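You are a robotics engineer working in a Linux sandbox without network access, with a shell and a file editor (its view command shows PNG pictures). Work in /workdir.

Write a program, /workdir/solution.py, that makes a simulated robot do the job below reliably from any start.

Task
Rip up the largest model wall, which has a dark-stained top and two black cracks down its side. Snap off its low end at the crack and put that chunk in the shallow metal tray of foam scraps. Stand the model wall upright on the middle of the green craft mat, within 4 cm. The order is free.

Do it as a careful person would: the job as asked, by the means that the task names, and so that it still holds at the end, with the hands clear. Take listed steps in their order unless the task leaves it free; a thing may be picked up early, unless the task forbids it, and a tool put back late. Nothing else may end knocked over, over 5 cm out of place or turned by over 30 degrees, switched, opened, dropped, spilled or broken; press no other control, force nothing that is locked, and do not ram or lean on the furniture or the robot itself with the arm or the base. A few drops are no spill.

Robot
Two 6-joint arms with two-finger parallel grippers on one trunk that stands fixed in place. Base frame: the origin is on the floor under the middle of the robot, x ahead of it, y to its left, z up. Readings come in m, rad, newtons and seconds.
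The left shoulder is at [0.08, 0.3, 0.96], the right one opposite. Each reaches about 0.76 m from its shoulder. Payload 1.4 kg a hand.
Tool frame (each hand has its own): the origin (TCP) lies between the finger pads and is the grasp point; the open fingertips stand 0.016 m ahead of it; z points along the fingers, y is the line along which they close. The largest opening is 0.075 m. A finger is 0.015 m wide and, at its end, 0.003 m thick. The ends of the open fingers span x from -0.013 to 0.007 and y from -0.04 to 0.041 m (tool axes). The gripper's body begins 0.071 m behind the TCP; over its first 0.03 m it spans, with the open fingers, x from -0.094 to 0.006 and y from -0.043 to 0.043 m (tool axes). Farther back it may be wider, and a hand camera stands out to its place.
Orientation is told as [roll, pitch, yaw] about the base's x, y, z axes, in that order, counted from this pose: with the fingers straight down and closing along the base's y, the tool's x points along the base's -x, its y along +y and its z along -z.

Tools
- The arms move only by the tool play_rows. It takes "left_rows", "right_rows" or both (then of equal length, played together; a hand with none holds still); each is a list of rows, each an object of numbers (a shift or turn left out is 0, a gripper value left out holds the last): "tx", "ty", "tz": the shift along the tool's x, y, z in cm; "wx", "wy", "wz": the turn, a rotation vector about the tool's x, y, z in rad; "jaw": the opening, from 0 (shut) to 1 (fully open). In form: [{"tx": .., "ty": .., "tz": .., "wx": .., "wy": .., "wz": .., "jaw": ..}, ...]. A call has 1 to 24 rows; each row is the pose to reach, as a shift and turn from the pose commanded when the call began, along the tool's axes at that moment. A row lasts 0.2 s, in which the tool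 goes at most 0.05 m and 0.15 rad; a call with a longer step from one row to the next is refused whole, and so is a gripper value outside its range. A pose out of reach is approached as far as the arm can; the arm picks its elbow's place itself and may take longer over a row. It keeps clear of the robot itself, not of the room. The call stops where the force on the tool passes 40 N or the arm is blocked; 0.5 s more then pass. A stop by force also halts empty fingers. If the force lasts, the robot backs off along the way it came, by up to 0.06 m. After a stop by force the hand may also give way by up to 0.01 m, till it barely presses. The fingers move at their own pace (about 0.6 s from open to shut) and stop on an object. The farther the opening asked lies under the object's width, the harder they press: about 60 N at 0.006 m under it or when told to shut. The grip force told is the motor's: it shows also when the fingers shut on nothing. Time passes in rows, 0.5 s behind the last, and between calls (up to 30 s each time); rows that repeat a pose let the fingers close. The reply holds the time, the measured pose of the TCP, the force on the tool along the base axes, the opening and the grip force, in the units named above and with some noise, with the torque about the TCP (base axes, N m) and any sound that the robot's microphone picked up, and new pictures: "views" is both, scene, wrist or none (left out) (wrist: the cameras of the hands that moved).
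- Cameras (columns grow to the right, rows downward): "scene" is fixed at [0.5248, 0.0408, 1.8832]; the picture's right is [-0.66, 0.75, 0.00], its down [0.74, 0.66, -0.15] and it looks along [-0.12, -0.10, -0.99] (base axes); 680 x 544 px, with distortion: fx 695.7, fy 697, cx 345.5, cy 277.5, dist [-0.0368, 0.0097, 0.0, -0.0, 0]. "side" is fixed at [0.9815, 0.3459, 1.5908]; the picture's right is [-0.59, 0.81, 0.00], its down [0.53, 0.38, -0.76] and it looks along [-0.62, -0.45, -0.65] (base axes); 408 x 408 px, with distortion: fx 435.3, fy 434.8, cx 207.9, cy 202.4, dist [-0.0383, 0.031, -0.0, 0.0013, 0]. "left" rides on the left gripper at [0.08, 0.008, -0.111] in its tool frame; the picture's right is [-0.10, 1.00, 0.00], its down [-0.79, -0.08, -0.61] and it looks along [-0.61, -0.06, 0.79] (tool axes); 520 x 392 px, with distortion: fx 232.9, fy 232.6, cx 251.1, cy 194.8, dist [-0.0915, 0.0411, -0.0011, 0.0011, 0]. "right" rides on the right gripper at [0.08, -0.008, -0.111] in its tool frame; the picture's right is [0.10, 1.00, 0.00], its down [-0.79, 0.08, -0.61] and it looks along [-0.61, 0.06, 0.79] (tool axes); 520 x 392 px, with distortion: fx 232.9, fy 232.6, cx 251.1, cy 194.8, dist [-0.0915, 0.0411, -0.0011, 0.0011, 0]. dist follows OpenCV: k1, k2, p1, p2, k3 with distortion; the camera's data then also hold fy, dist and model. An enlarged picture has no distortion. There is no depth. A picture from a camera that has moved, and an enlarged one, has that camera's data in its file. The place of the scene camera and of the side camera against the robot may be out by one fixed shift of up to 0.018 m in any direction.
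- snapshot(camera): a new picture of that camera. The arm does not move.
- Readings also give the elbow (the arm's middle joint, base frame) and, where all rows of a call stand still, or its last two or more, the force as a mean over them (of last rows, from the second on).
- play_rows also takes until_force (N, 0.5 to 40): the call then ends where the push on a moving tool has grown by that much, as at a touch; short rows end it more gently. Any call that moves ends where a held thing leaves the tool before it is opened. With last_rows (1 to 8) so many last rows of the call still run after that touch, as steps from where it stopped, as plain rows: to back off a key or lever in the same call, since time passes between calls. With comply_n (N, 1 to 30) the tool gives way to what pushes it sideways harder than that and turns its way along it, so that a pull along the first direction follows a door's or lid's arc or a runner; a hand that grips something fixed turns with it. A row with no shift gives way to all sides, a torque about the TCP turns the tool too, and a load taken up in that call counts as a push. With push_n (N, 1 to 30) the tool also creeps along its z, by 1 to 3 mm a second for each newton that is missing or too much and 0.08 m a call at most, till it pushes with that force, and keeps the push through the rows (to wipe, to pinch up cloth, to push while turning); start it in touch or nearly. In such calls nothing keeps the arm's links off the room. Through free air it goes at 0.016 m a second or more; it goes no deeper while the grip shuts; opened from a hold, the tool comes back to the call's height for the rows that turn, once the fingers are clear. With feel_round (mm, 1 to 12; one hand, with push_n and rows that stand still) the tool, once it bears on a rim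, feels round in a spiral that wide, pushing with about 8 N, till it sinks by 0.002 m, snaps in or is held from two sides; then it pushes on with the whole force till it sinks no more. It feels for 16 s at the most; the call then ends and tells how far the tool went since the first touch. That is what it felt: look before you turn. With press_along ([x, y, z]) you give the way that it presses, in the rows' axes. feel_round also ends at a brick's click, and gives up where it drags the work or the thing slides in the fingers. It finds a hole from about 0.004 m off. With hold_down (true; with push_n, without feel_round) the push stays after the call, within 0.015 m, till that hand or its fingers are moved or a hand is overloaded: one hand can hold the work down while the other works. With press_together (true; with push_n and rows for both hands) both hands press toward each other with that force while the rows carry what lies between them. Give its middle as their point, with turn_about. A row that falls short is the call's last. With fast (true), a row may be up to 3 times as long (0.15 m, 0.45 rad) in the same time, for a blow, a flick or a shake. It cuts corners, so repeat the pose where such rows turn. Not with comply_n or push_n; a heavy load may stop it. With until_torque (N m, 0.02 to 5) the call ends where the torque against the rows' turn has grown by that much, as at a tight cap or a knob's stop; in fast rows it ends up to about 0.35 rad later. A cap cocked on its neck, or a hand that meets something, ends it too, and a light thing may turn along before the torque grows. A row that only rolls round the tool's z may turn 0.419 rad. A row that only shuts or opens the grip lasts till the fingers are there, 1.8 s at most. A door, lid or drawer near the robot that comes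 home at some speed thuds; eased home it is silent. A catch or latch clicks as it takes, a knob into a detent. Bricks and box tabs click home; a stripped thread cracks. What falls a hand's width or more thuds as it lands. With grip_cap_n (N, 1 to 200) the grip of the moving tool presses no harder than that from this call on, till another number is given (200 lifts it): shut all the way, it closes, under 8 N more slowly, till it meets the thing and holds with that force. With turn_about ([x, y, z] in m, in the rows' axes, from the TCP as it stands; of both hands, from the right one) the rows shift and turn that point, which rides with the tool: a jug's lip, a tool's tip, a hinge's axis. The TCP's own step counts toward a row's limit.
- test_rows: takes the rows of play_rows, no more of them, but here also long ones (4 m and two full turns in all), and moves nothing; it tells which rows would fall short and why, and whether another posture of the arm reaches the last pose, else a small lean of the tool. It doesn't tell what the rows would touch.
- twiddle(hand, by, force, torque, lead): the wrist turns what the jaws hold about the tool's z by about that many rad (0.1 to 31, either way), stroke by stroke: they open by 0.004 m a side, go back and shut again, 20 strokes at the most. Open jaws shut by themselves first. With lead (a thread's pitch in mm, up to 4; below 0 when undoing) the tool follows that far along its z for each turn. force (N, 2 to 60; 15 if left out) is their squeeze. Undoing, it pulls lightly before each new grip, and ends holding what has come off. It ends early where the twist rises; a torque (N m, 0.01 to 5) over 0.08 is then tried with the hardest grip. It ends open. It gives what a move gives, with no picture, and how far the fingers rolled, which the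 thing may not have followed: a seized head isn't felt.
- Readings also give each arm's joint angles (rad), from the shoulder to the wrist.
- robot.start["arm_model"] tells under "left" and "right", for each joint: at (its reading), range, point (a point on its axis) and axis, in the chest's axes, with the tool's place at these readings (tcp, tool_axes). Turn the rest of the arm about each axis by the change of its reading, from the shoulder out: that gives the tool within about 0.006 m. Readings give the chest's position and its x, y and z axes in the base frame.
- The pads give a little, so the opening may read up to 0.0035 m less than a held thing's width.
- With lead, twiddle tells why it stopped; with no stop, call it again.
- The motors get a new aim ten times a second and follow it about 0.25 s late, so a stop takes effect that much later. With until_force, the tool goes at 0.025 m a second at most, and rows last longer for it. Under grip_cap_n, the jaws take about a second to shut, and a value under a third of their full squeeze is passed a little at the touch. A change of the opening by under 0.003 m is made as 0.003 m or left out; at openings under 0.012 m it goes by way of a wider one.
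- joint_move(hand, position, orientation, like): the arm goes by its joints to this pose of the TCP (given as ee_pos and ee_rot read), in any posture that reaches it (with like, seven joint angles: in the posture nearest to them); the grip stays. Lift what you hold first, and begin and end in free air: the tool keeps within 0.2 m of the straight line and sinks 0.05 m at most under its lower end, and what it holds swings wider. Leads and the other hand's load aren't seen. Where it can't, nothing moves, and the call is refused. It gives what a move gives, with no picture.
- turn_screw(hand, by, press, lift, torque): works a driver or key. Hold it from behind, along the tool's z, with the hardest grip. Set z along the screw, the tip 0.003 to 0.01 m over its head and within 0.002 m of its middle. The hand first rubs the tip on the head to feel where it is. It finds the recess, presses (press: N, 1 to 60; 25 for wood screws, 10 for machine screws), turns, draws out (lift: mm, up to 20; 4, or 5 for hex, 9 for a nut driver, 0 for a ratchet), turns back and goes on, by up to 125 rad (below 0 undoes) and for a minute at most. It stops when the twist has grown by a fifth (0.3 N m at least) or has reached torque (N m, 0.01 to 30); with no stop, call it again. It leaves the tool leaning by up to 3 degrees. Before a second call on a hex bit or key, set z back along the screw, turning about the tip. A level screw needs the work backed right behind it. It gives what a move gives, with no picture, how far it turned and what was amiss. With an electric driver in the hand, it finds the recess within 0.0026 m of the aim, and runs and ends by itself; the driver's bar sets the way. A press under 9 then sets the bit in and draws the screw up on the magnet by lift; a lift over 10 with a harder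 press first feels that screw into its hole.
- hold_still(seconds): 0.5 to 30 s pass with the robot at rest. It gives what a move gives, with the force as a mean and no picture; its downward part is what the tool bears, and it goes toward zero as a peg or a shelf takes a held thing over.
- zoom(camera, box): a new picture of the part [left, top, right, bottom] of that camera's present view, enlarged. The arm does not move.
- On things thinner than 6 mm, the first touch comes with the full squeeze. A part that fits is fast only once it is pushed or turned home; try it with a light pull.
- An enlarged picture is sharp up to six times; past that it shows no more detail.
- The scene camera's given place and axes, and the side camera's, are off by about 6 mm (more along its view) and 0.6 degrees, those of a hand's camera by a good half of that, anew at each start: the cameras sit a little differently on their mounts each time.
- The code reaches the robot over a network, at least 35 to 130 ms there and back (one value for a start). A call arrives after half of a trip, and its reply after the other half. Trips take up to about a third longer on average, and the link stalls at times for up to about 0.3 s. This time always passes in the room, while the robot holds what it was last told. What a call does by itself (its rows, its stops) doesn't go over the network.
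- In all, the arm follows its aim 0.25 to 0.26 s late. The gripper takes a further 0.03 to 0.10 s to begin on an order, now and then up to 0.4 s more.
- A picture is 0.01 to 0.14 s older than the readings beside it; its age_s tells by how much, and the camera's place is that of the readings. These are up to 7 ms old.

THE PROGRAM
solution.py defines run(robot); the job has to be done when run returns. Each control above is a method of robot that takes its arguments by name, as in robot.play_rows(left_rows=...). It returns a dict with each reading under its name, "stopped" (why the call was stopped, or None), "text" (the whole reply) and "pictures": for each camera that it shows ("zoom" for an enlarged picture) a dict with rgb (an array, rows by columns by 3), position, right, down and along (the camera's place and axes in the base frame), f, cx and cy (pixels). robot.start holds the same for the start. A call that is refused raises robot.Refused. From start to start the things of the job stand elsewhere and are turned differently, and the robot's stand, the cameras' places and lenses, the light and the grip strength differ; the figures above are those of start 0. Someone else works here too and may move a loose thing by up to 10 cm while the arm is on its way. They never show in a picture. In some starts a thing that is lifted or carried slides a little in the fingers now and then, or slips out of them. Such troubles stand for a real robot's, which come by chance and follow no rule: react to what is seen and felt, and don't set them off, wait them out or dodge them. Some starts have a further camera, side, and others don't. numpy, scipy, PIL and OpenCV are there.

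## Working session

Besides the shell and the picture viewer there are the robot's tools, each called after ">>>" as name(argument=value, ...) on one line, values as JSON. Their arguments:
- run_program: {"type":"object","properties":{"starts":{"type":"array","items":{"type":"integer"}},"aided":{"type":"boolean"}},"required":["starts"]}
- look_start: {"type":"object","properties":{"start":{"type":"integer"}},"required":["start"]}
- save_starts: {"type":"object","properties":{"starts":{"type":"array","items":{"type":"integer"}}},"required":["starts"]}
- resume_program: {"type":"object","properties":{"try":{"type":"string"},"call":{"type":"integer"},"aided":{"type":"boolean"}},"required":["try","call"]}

Start 0 reads:
time_s: 0.0
left_ee_pos: [0.3058, 0.2985, 0.8846]
left_ee_rot: [-0.007, -0.002, -0.007]
left_force: [-0.5, 0.3, 0.8]
left_moment: [-0.01, -0.02, -0.01]
left_gripper_width: 0.0749
left_finger_force: 0.0
left_joint angles: [0.002, 0.138, 0.0, 2.066, 0.935, 1.564, -0.003]
left_elbow: [0.1159, 0.2999, 1.2208]
right_ee_pos: [0.3059, -0.3016, 0.8844]
right_ee_rot: [-0.007, -0.002, 0.004]
right_force: [-0.2, 0.0, -0.2]
right_moment: [0.02, -0.07, 0.0]
right_gripper_width: 0.0749
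right_finger_force: 0.2
right_joint angles: [-0.002, 0.138, 0.0, 2.066, 0.935, 1.578, -0.003]
right_elbow: [0.1159, -0.3001, 1.221]
chest position: [0.0002, -0.0001, 0.9602]
chest axes: [[1.0, 0.0, 0.0], [0.0, 1.0, 0.0], [0.0, 0.0, 1.0]]
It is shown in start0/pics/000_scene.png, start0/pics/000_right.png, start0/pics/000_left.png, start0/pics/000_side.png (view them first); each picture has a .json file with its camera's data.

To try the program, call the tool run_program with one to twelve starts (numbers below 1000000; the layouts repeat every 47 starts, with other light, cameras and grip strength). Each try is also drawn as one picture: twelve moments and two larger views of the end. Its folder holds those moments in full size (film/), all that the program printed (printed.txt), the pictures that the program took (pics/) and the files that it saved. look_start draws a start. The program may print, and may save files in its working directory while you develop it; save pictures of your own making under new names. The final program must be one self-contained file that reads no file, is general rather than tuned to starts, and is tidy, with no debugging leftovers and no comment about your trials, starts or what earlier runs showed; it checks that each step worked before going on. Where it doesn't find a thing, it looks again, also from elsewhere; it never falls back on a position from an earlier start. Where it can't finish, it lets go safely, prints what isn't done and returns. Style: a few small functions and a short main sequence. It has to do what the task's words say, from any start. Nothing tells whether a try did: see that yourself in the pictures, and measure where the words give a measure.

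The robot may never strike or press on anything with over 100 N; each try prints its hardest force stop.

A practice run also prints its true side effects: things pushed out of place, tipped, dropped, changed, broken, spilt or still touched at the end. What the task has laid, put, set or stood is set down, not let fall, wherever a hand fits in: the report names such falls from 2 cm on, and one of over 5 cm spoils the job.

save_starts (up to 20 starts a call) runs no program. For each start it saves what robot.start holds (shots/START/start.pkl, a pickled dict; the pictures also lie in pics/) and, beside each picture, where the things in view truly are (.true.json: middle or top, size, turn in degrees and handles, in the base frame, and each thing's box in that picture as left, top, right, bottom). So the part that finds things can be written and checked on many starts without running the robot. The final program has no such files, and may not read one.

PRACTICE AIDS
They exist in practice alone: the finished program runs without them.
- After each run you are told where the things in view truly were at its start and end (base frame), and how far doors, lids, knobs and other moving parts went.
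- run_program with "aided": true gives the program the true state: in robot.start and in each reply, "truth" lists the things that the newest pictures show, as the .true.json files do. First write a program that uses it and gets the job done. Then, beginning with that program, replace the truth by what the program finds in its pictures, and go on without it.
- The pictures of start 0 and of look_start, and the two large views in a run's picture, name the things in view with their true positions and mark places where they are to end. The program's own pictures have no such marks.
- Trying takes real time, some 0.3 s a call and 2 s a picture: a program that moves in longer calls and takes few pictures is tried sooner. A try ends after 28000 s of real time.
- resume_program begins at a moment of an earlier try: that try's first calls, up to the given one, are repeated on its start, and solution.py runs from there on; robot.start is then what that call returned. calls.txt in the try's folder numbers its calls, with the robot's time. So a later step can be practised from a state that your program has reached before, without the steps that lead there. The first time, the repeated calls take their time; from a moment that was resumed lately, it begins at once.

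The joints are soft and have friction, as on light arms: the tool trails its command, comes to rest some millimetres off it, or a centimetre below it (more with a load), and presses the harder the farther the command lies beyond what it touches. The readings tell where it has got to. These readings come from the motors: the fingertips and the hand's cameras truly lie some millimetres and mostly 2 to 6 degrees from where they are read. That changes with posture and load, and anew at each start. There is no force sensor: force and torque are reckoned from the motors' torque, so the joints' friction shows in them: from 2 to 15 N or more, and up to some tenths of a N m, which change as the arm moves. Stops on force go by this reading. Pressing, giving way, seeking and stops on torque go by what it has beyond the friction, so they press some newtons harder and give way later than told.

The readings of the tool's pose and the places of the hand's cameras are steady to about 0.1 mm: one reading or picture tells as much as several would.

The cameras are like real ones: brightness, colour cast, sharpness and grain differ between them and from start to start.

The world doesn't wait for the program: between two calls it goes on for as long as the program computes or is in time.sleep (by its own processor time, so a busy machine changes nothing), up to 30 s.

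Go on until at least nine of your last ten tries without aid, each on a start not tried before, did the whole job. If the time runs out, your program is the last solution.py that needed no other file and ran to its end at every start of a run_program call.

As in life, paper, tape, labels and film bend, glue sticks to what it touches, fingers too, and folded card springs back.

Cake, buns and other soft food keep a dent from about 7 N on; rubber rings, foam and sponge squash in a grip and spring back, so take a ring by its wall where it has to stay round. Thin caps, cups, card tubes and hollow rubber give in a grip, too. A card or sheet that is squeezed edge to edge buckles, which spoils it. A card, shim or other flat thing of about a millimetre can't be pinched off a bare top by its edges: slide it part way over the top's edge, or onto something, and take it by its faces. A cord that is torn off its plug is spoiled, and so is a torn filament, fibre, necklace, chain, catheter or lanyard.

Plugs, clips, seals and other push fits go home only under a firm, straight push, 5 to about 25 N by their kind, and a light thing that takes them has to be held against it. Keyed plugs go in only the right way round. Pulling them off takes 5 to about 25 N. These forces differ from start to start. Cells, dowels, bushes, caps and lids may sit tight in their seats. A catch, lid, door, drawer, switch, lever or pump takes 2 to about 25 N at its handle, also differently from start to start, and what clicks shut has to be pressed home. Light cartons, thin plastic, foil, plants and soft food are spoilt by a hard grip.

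```bash
cd /workdir; ls -laR . | head -50; cat start0/pics/*.json
```

```text
.:
total 16
drwxr-xr-x  4 agent agent 4096 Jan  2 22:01 .
drwxr-xr-x 22 root  root  4096 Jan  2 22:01 ..
drwxr-xr-x  2 agent agent 4096 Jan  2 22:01 pics
drwxr-xr-x  3 agent agent 4096 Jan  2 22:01 start0

./pics:
total 8
drwxr-xr-x 2 agent agent 4096 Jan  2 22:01 .
drwxr-xr-x 4 agent agent 4096 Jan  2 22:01 ..

./start0:
total 12
drwxr-xr-x 3 agent agent 4096 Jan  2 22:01 .
drwxr-xr-x 4 agent agent 4096 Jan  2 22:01 ..
drwxr-xr-x 2 agent agent 4096 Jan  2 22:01 pics

./start0/pics:
total 1488
drwxr-xr-x 2 agent agent   4096 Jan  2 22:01 .
drwxr-xr-x 3 agent agent   4096 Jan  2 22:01 ..
-rw-r--r-- 1 agent agent    278 Jan  1  1970 000_left.json
-rw-r--r-- 1 agent agent 329625 Jan  1  1970 000_left.png
-rw-r--r-- 1 agent agent    278 Jan  1  1970 000_right.json
-rw-r--r-- 1 agent agent 272746 Jan  1  1970 000_right.png
-rw-r--r-- 1 agent agent    270 Jan  1  1970 000_scene.json
-rw-r--r-- 1 agent agent 616773 Jan  1  1970 000_scene.png
-rw-r--r-- 1 agent agent    273 Jan  1  1970 000_side.json
-rw-r--r-- 1 agent agent 272273 Jan  1  1970 000_side.png
{"position": [0.2257, 0.3068, 0.994], "right": [0.1048, 0.9945, -0.0063], "down": [0.7851, -0.0789, 0.6143], "along": [0.6105, -0.0693, -0.7889], "f": 232.9, "cx": 251.1, "cy": 194.8, "fy": 232.6, "dist": [-0.0915, 0.0411, -0.0011, 0.0011, 0], "model": "radial", "age_s": 0.043}{"position": [0.2256, -0.3087, 0.9955], "right": [-0.0996, 0.995, -0.0066], "down": [0.7856, 0.0826, 0.6132], "along": [0.6107, 0.0559, -0.7899], "f": 232.9, "cx": 251.1, "cy": 194.8, "fy": 232.6, "dist": [-0.0915, 0.0411, -0.0011, 0.0011, 0], "model": "radial", "age_s": 0.021}{"position": [0.5248, 0.0408, 1.8832], "right": [-0.6632, 0.7484, 0.0], "down": [0.7394, 0.6553, -0.1543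], "along": [-0.1155, -0.1024, -0.988], "f": 695.7, "cx": 345.5, "cy": 277.5, "fy": 697.0, "dist": [-0.0368, 0.0097, 0.0, -0.0, 0], "model": "radial", "age_s": 0.097}{"position": [0.9815, 0.3459, 1.5908], "right": [-0.5869, 0.8097, 0.0], "down": [0.5259, 0.3812, -0.7603], "along": [-0.6156, -0.4462, -0.6496], "f": 435.3, "cx": 207.9, "cy": 202.4, "fy": 434.8, "dist": [-0.0383, 0.031, -0.0, 0.0013, 0], "model": "radial", "age_s": 0.075}
```

View /workdir/start0/pics/000_scene.png

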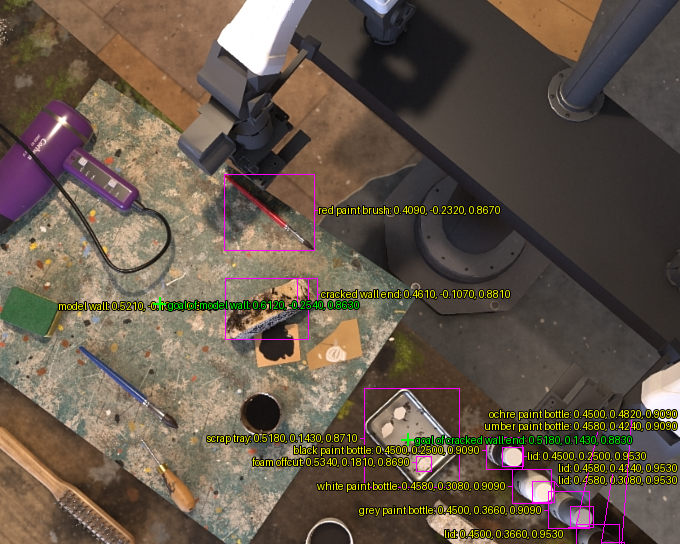

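View /workdir/start0/pics/000_side.png

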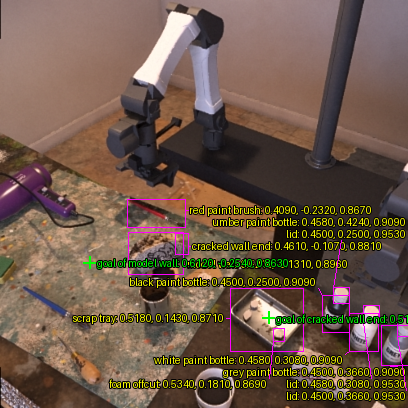

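View /workdir/start0/pics/000_left.png

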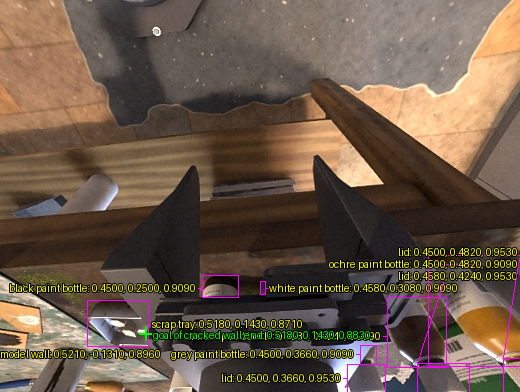

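View /workdir/start0/pics/000_right.png

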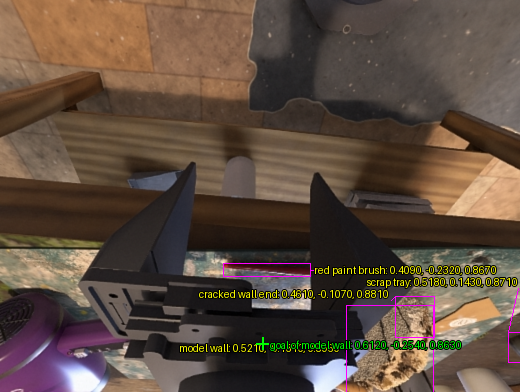

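>>> save_starts(starts=[0,1,2,3,4,5,6,7,8,9,10,11,12,13,14,15,16,17,18,19])

```text
shots/0: start.pkl, pics/000_scene.true.json, pics/000_right.true.json, pics/000_left.true.json, pics/000_side.true.json
shots/1: start.pkl, pics/000_scene.true.json, pics/000_right.true.json, pics/000_left.true.json, pics/000_side.true.json
shots/2: start.pkl, pics/000_scene.true.json, pics/000_right.true.json, pics/000_left.true.json, pics/000_side.true.json
shots/3: start.pkl, pics/000_scene.true.json, pics/000_right.true.json, pics/000_left.true.json, pics/000_side.true.json
shots/4: start.pkl, pics/000_scene.true.json, pics/000_right.true.json, pics/000_left.true.json, pics/000_side.true.json
shots/5: start.pkl, pics/000_scene.true.json, pics/000_right.true.json, pics/000_left.true.json, pics/000_side.true.json
shots/6: start.pkl, pics/000_scene.true.json, pics/000_right.true.json, pics/000_left.true.json, pics/000_side.true.json
shots/7: start.pkl, pics/000_scene.true.json, pics/000_right.true.json, pics/000_left.true.json, pics/000_side.true.json
shots/8: start.pkl, pics/000_scene.true.json, pics/000_right.true.json, pics/000_left.true.json, pics/000_side.true.json
shots/9: start.pkl, pics/000_scene.true.json, pics/000_right.true.json, pics/000_left.true.json, pics/000_side.true.json
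shots/10: start.pkl, pics/000_scene.true.json, pics/000_right.true.json, pics/000_left.true.json, pics/000_side.true.json
shots/11: start.pkl, pics/000_scene.true.json, pics/000_right.true.json, pics/000_left.true.json, pics/000_side.true.json
shots/12: start.pkl, pics/000_scene.true.json, pics/000_right.true.json, pics/000_left.true.json, pics/000_side.true.json
shots/13: start.pkl, pics/000_scene.true.json, pics/000_right.true.json, pics/000_left.true.json, pics/000_side.true.json
shots/14: start.pkl, pics/000_scene.true.json, pics/000_right.true.json, pics/000_left.true.json, pics/000_side.true.json
shots/15: start.pkl, pics/000_scene.true.json, pics/000_right.true.json, pics/000_left.true.json, pics/000_side.true.json
shots/16: start.pkl, pics/000_scene.true.json, pics/000_right.true.json, pics/000_left.true.json, pics/000_side.true.json
shots/17: start.pkl, pics/000_scene.true.json, pics/000_right.true.json, pics/000_left.true.json, pics/000_side.true.json
shots/18: start.pkl, pics/000_scene.true.json, pics/000_right.true.json, pics/000_left.true.json, pics/000_side.true.json
shots/19: start.pkl, pics/000_scene.true.json, pics/000_right.true.json, pics/000_left.true.json, pics/000_side.true.json
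```

>>> save_starts(starts=[20,21,22,23,24,25,26,27,28,29,30,31,32,33,34,35,36,37,38,39])

```text
shots/20: start.pkl, pics/000_scene.true.json, pics/000_right.true.json, pics/000_left.true.json, pics/000_side.true.json
shots/21: start.pkl, pics/000_scene.true.json, pics/000_right.true.json, pics/000_left.true.json, pics/000_side.true.json
shots/22: start.pkl, pics/000_scene.true.json, pics/000_right.true.json, pics/000_left.true.json, pics/000_side.true.json
shots/23: start.pkl, pics/000_scene.true.json, pics/000_right.true.json, pics/000_left.true.json, pics/000_side.true.json
shots/24: start.pkl, pics/000_scene.true.json, pics/000_right.true.json, pics/000_left.true.json, pics/000_side.true.json
shots/25: start.pkl, pics/000_scene.true.json, pics/000_right.true.json, pics/000_left.true.json, pics/000_side.true.json
shots/26: start.pkl, pics/000_scene.true.json, pics/000_right.true.json, pics/000_left.true.json, pics/000_side.true.json
shots/27: start.pkl, pics/000_scene.true.json, pics/000_right.true.json, pics/000_left.true.json, pics/000_side.true.json
shots/28: start.pkl, pics/000_scene.true.json, pics/000_right.true.json, pics/000_left.true.json, pics/000_side.true.json
shots/29: start.pkl, pics/000_scene.true.json, pics/000_right.true.json, pics/000_left.true.json, pics/000_side.true.json
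shots/30: start.pkl, pics/000_scene.true.json, pics/000_right.true.json, pics/000_left.true.json, pics/000_side.true.json
shots/31: start.pkl, pics/000_scene.true.json, pics/000_right.true.json, pics/000_left.true.json, pics/000_side.true.json
shots/32: start.pkl, pics/000_scene.true.json, pics/000_right.true.json, pics/000_left.true.json, pics/000_side.true.json
shots/33: start.pkl, pics/000_scene.true.json, pics/000_right.true.json, pics/000_left.true.json, pics/000_side.true.json
shots/34: start.pkl, pics/000_scene.true.json, pics/000_right.true.json, pics/000_left.true.json, pics/000_side.true.json
shots/35: start.pkl, pics/000_scene.true.json, pics/000_right.true.json, pics/000_left.true.json, pics/000_side.true.json
shots/36: start.pkl, pics/000_scene.true.json, pics/000_right.true.json, pics/000_left.true.json, pics/000_side.true.json
shots/37: start.pkl, pics/000_scene.true.json, pics/000_right.true.json, pics/000_left.true.json, pics/000_side.true.json
shots/38: start.pkl, pics/000_scene.true.json, pics/000_right.true.json, pics/000_left.true.json, pics/000_side.true.json
shots/39: start.pkl, pics/000_scene.true.json, pics/000_right.true.json, pics/000_left.true.json, pics/000_side.true.json
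```

```bash
cd /workdir; ls -R shots/0; cat shots/0/pics/000_scene.true.json; echo; python3 -c "
import pickle
s=pickle.load(open('shots/0/start.pkl','rb'))
for k,v in s.items():
    if k=='pictures':
        for c,p in v.items(): print(c,{a:(b.shape if a=='rgb' else b) for a,b in p.items()})
    else: print(k,v)
"; nproc; free -g; python3 -c "import cv2,scipy,numpy;print(cv2.__version__,scipy.__version__,numpy.__version__)"; pip list 2>/dev/null
```

```text
shots/0:
pics
start.pkl

shots/0/pics:
000_left.json
000_left.png
000_left.true.json
000_right.json
000_right.png
000_right.true.json
000_scene.json
000_scene.png
000_scene.true.json
000_side.json
000_side.png
000_side.true.json
{"time_s": 0.0, "things": [{"name": "cracked wall end", "centre": [0.461, -0.107, 0.881], "size": [0.014, 0.037, 0.034], "yaw": -20.0, "tilt": 4, "foot_top_z": [0.863, 0.9], "box": [297, 278, 317, 307]}, {"name": "scrap tray", "centre": [0.518, 0.143, 0.871], "size": [0.12, 0.085, 0.022], "yaw": 83.0, "tilt": 0, "foot_top_z": [0.86, 0.882], "box": [364, 388, 459, 487]}, {"name": "model wall", "centre": [0.521, -0.131, 0.896], "size": [0.122, 0.037, 0.064], "yaw": -20.0, "tilt": 4, "foot_top_z": [0.863, 0.93], "box": [225, 278, 308, 339]}, {"name": "middle of the craft mat", "top": [0.612, -0.254, 0.863], "size": [0.11, 0.11], "yaw": 90.0}, {"name": "red paint brush", "centre": [0.409, -0.232, 0.867], "size": [0.18, 0.009, 0.009], "yaw": 91.0, "tilt": 9, "foot_top_z": [0.86, 0.874], "box": [224, 174, 314, 250]}, {"name": "black paint bottle", "centre": [0.45, 0.25, 0.909], "size": [0.036, 0.036, 0.098], "yaw": 65.0, "tilt": 0, "foot_top_z": [0.86, 0.958], "box": [486, 437, 522, 469]}, {"name": "white paint bottle", "centre": [0.458, 0.308, 0.909], "size": [0.036, 0.036, 0.098], "yaw": 77.0,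 "tilt": 0, "foot_top_z": [0.86, 0.958], "box": [512, 469, 551, 503]}, {"name": "grey paint bottle", "centre": [0.45, 0.366, 0.909], "size": [0.036, 0.036, 0.098], "yaw": 89.0, "tilt": 0, "foot_top_z": [0.86, 0.958], "box": [548, 491, 589, 528]}, {"name": "lid", "centre": [0.45, 0.25, 0.953], "size": [0.024, 0.024, 0.016], "yaw": 65.0, "tilt": 0, "foot_top_z": [0.945, 0.961], "box": [502, 447, 523, 466]}, {"name": "lid", "centre": [0.458, 0.308, 0.953], "size": [0.024, 0.024, 0.016], "yaw": 77.0, "tilt": 0, "foot_top_z": [0.945, 0.961], "box": [532, 481, 554, 502]}, {"name": "lid", "centre": [0.45, 0.366, 0.953], "size": [0.024, 0.024, 0.016], "yaw": 89.0, "tilt": 0, "foot_top_z": [0.945, 0.961], "box": [570, 506, 593, 527]}, {"name": "umber paint bottle", "centre": [0.458, 0.424, 0.909], "size": [0.036, 0.036, 0.098], "yaw": 101.0, "tilt": 0, "foot_top_z": [0.86, 0.958], "box": [576, 524, 619, 557]}, {"name": "lid", "centre": [0.458, 0.424, 0.953], "size": [0.024, 0.024, 0.016], "yaw": 101.0, "tilt": 0, "foot_top_z": [0.945, 0.961], "box": [601, 542, 624, 556]}, {"name": "ochre paint bottle", "centre": [0.45, 0.482, 0.909], "size": [0.036, 0.036, 0.098], "yaw": 113.0, "tilt": 0, "foot_top_z": [0.86, 0.958], "box": [621, 547, 642, 556]}, {"name": "lid", "centre": [0.45, 0.482, 0.953], "size": [0.024, 0.024, 0.016], "yaw": 113.0, "tilt": 0, "foot_top_z": [0.945, 0.961]}, {"name": "foam offcut", "centre": [0.534, 0.181, 0.869], "size": [0.021, 0.016, 0.011], "yaw": -7.0, "tilt": 0, "foot_top_z": [0.864, 0.875], "box": [416, 456, 431, 471]}]}
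stopped None
text time_s: 0.0
left_ee_pos: [0.3058, 0.2985, 0.8846]
left_ee_rot: [-0.007, -0.002, -0.007]
left_force: [-0.5, 0.3, 0.8]
left_moment: [-0.01, -0.02, -0.01]
left_gripper_width: 0.0749
left_finger_force: 0.0
left_joint angles: [0.002, 0.138, 0.0, 2.066, 0.935, 1.564, -0.003]
left_elbow: [0.1159, 0.2999, 1.2208]
right_ee_pos: [0.3059, -0.3016, 0.8844]
right_ee_rot: [-0.007, -0.002, 0.004]
right_force: [-0.2, 0.0, -0.2]
right_moment: [0.02, -0.07, 0.0]
right_gripper_width: 0.0749
right_finger_force: 0.2
right_joint angles: [-0.002, 0.138, 0.0, 2.066, 0.935, 1.578, -0.003]
right_elbow: [0.1159, -0.3001, 1.221]
chest position: [0.0002, -0.0001, 0.9602]
chest axes: [[1.0, 0.0, 0.0], [0.0, 1.0, 0.0], [0.0, 0.0, 1.0]]
time_s 0.0
left_ee_pos [0.3058, 0.2985, 0.8846]
left_ee_rot [-0.007, -0.002, -0.007]
left_force [-0.5, 0.3, 0.8]
left_moment [-0.01, -0.02, -0.01]
left_gripper_width 0.0749
left_finger_force 0.0
left_joint angles [0.002, 0.138, 0.0, 2.066, 0.935, 1.564, -0.003]
left_elbow [0.1159, 0.2999, 1.2208]
right_ee_pos [0.3059, -0.3016, 0.8844]
right_ee_rot [-0.007, -0.002, 0.004]
right_force [-0.2, 0.0, -0.2]
right_moment [0.02, -0.07, 0.0]
right_gripper_width 0.0749
right_finger_force 0.2
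right_joint angles [-0.002, 0.138, 0.0, 2.066, 0.935, 1.578, -0.003]
right_elbow [0.1159, -0.3001, 1.221]
chest position [0.0002, -0.0001, 0.9602]
chest axes [[1.0, 0.0, 0.0], [0.0, 1.0, 0.0], [0.0, 0.0, 1.0]]
scene {'position': array([0.5248, 0.0408, 1.8832]), 'right': array([-0.6632,  0.7484,  0.    ]), 'down': array([ 0.7394,  0.6553, -0.1543]), 'along': array([-0.1155, -0.1024, -0.988 ]), 'f': 695.7, 'cx': 345.5, 'cy': 277.5, 'fy': 697.0, 'dist': array([-0.0368,  0.0097,  0.    , -0.    ,  0.    ]), 'model': 'radial', 'age_s': 0.097, 'rgb': (544, 680, 3)}
right {'position': array([ 0.2256, -0.3087,  0.9955]), 'right': array([-0.0996,  0.995 , -0.0066]), 'down': array([0.7856, 0.0826, 0.6132]), 'along': array([ 0.6107,  0.0559, -0.7899]), 'f': 232.9, 'cx': 251.1, 'cy': 194.8, 'fy': 232.6, 'dist': array([-0.0915,  0.0411, -0.0011,  0.0011,  0.    ]), 'model': 'radial', 'age_s': 0.021, 'rgb': (392, 520, 3)}
left {'position': array([0.2257, 0.3068, 0.994 ]), 'right': array([ 0.1048,  0.9945, -0.0063]), 'down': array([ 0.7851, -0.0789,  0.6143]), 'along': array([ 0.6105, -0.0693, -0.7889]), 'f': 232.9, 'cx': 251.1, 'cy': 194.8, 'fy': 232.6, 'dist': array([-0.0915,  0.0411, -0.0011,  0.0011,  0.    ]), 'model': 'radial', 'age_s': 0.043, 'rgb': (392, 520, 3)}
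side {'position': array([0.9815, 0.3459, 1.5908]), 'right': array([-0.5869,  0.8097,  0.    ]), 'down': array([ 0.5259,  0.3812, -0.7603]), 'along': array([-0.6156, -0.4462, -0.6496]), 'f': 435.3, 'cx': 207.9, 'cy': 202.4, 'fy': 434.8, 'dist': array([-0.0383,  0.031 , -0.    ,  0.0013,  0.    ]), 'model': 'radial', 'age_s': 0.075, 'rgb': (408, 408, 3)}
arm_model {'left': {'at': [0.00209, 0.13806, 0.0, 2.06612, 0.93515, 1.56416, -0.00436], 'range': [[-2.58309, 3.01942], [-1.53589, 2.05949], [0.0, 0.0], [0.03491, 3.05433], [-1.53589, 1.53589], [0.03491, 3.10669], [-2.05949, 2.05949]], 'point': [[0.06, 0.3, -0.0409], [0.08, 0.2999, 0.0], [0.08, 0.2999, 0.0], [0.1163, 0.2999, 0.2615], [0.3493, 0.2994, 0.1648], [0.389, 0.2993, 0.0909], [0.3496, 0.2991, 0.0556]], 'axis': [[0.0, 0.0, -1.0], [0.0021, 1.0, 0.0], [0.0, 0.0, 0.0], [0.0021, 1.0, 0.0], [0.0021, 1.0, 0.0], [1.0, -0.0021, 0.0023], [-0.0023, 0.0067, 1.0]], 'slides': [False, False, False, False, False, False, False], 'tcp': [0.3059, 0.2986, -0.0755], 'tool_axes': [[-1.0, 0.0064, -0.0023], [0.0065, 1.0, -0.0067], [0.0023, -0.0067, -1.0]]}, 'right': {'at': [-0.00122, 0.1384, 0.0, 2.06664, 0.9348, 1.57743, -0.00419], 'range': [[-2.58309, 3.01942], [-1.53589, 2.05949], [0.0, 0.0], [0.03491, 3.05433], [-1.53589, 1.53589], [0.03491, 3.10669], [-2.05949, 2.05949]], 'point': [[0.06, -0.3, -0.0409], [0.08, -0.3, 0.0], [0.08, -0.3, 0.0], [0.1164, -0.3, 0.2615], [0.3493, -0.3003, 0.1646], [0.389, -0.3004, 0.0907], [0.3495, -0.3006, 0.0553]], 'axis': [[0.0, 0.0, 1.0], [0.0012, 1.0, 0.0], [0.0, 0.0, 0.0], [0.0012, 1.0, 0.0], [0.0012, 1.0, 0.0], [-1.0, 0.0012, -0.0018], [0.0018, -0.0066, -1.0]], 'slides': [False, False, False, False, False, False, False], 'tcp': [0.3058, -0.3016, -0.0757], 'tool_axes': [[-1.0, -0.0029, -0.0018], [-0.0029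, 1.0, -0.0066], [0.0018, -0.0066, -1.0]]}}
2
               total        used        free      shared  buff/cache   available
Mem:               3           0           3           0           0           3
Swap:              0           0           0
4.12.0 1.16.1 2.3.5
```

>>> save_starts(starts=[40,41,42,43,44,45,46,47,48,49,50,51,52,53,54,55,56,57,58,59])

```text
shots/40: start.pkl, pics/000_scene.true.json, pics/000_right.true.json, pics/000_left.true.json, pics/000_side.true.json
shots/41: start.pkl, pics/000_scene.true.json, pics/000_right.true.json, pics/000_left.true.json, pics/000_side.true.json
shots/42: start.pkl, pics/000_scene.true.json, pics/000_right.true.json, pics/000_left.true.json, pics/000_side.true.json
shots/43: start.pkl, pics/000_scene.true.json, pics/000_right.true.json, pics/000_left.true.json, pics/000_side.true.json
shots/44: start.pkl, pics/000_scene.true.json, pics/000_right.true.json, pics/000_left.true.json, pics/000_side.true.json
shots/45: start.pkl, pics/000_scene.true.json, pics/000_right.true.json, pics/000_left.true.json, pics/000_side.true.json
shots/46: start.pkl, pics/000_scene.true.json, pics/000_right.true.json, pics/000_left.true.json, pics/000_side.true.json
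shots/47: start.pkl, pics/000_scene.true.json, pics/000_right.true.json, pics/000_left.true.json, pics/000_side.true.json
shots/48: start.pkl, pics/000_scene.true.json, pics/000_right.true.json, pics/000_left.true.json, pics/000_side.true.json
shots/49: start.pkl, pics/000_scene.true.json, pics/000_right.true.json, pics/000_left.true.json, pics/000_side.true.json
shots/50: start.pkl, pics/000_scene.true.json, pics/000_right.true.json, pics/000_left.true.json, pics/000_side.true.json
shots/51: start.pkl, pics/000_scene.true.json, pics/000_right.true.json, pics/000_left.true.json, pics/000_side.true.json
shots/52: start.pkl, pics/000_scene.true.json, pics/000_right.true.json, pics/000_left.true.json, pics/000_side.true.json
shots/53: start.pkl, pics/000_scene.true.json, pics/000_right.true.json, pics/000_left.true.json, pics/000_side.true.json
shots/54: start.pkl, pics/000_scene.true.json, pics/000_right.true.json, pics/000_left.true.json, pics/000_side.true.json
shots/55: start.pkl, pics/000_scene.true.json, pics/000_right.true.json, pics/000_left.true.json, pics/000_side.true.json
shots/56: start.pkl, pics/000_scene.true.json, pics/000_right.true.json, pics/000_left.true.json, pics/000_side.true.json
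shots/57: start.pkl, pics/000_scene.true.json, pics/000_right.true.json, pics/000_left.true.json, pics/000_side.true.json
shots/58: start.pkl, pics/000_scene.true.json, pics/000_right.true.json, pics/000_left.true.json, pics/000_side.true.json
shots/59: start.pkl, pics/000_scene.true.json, pics/000_right.true.json, pics/000_left.true.json, pics/000_side.true.json
```

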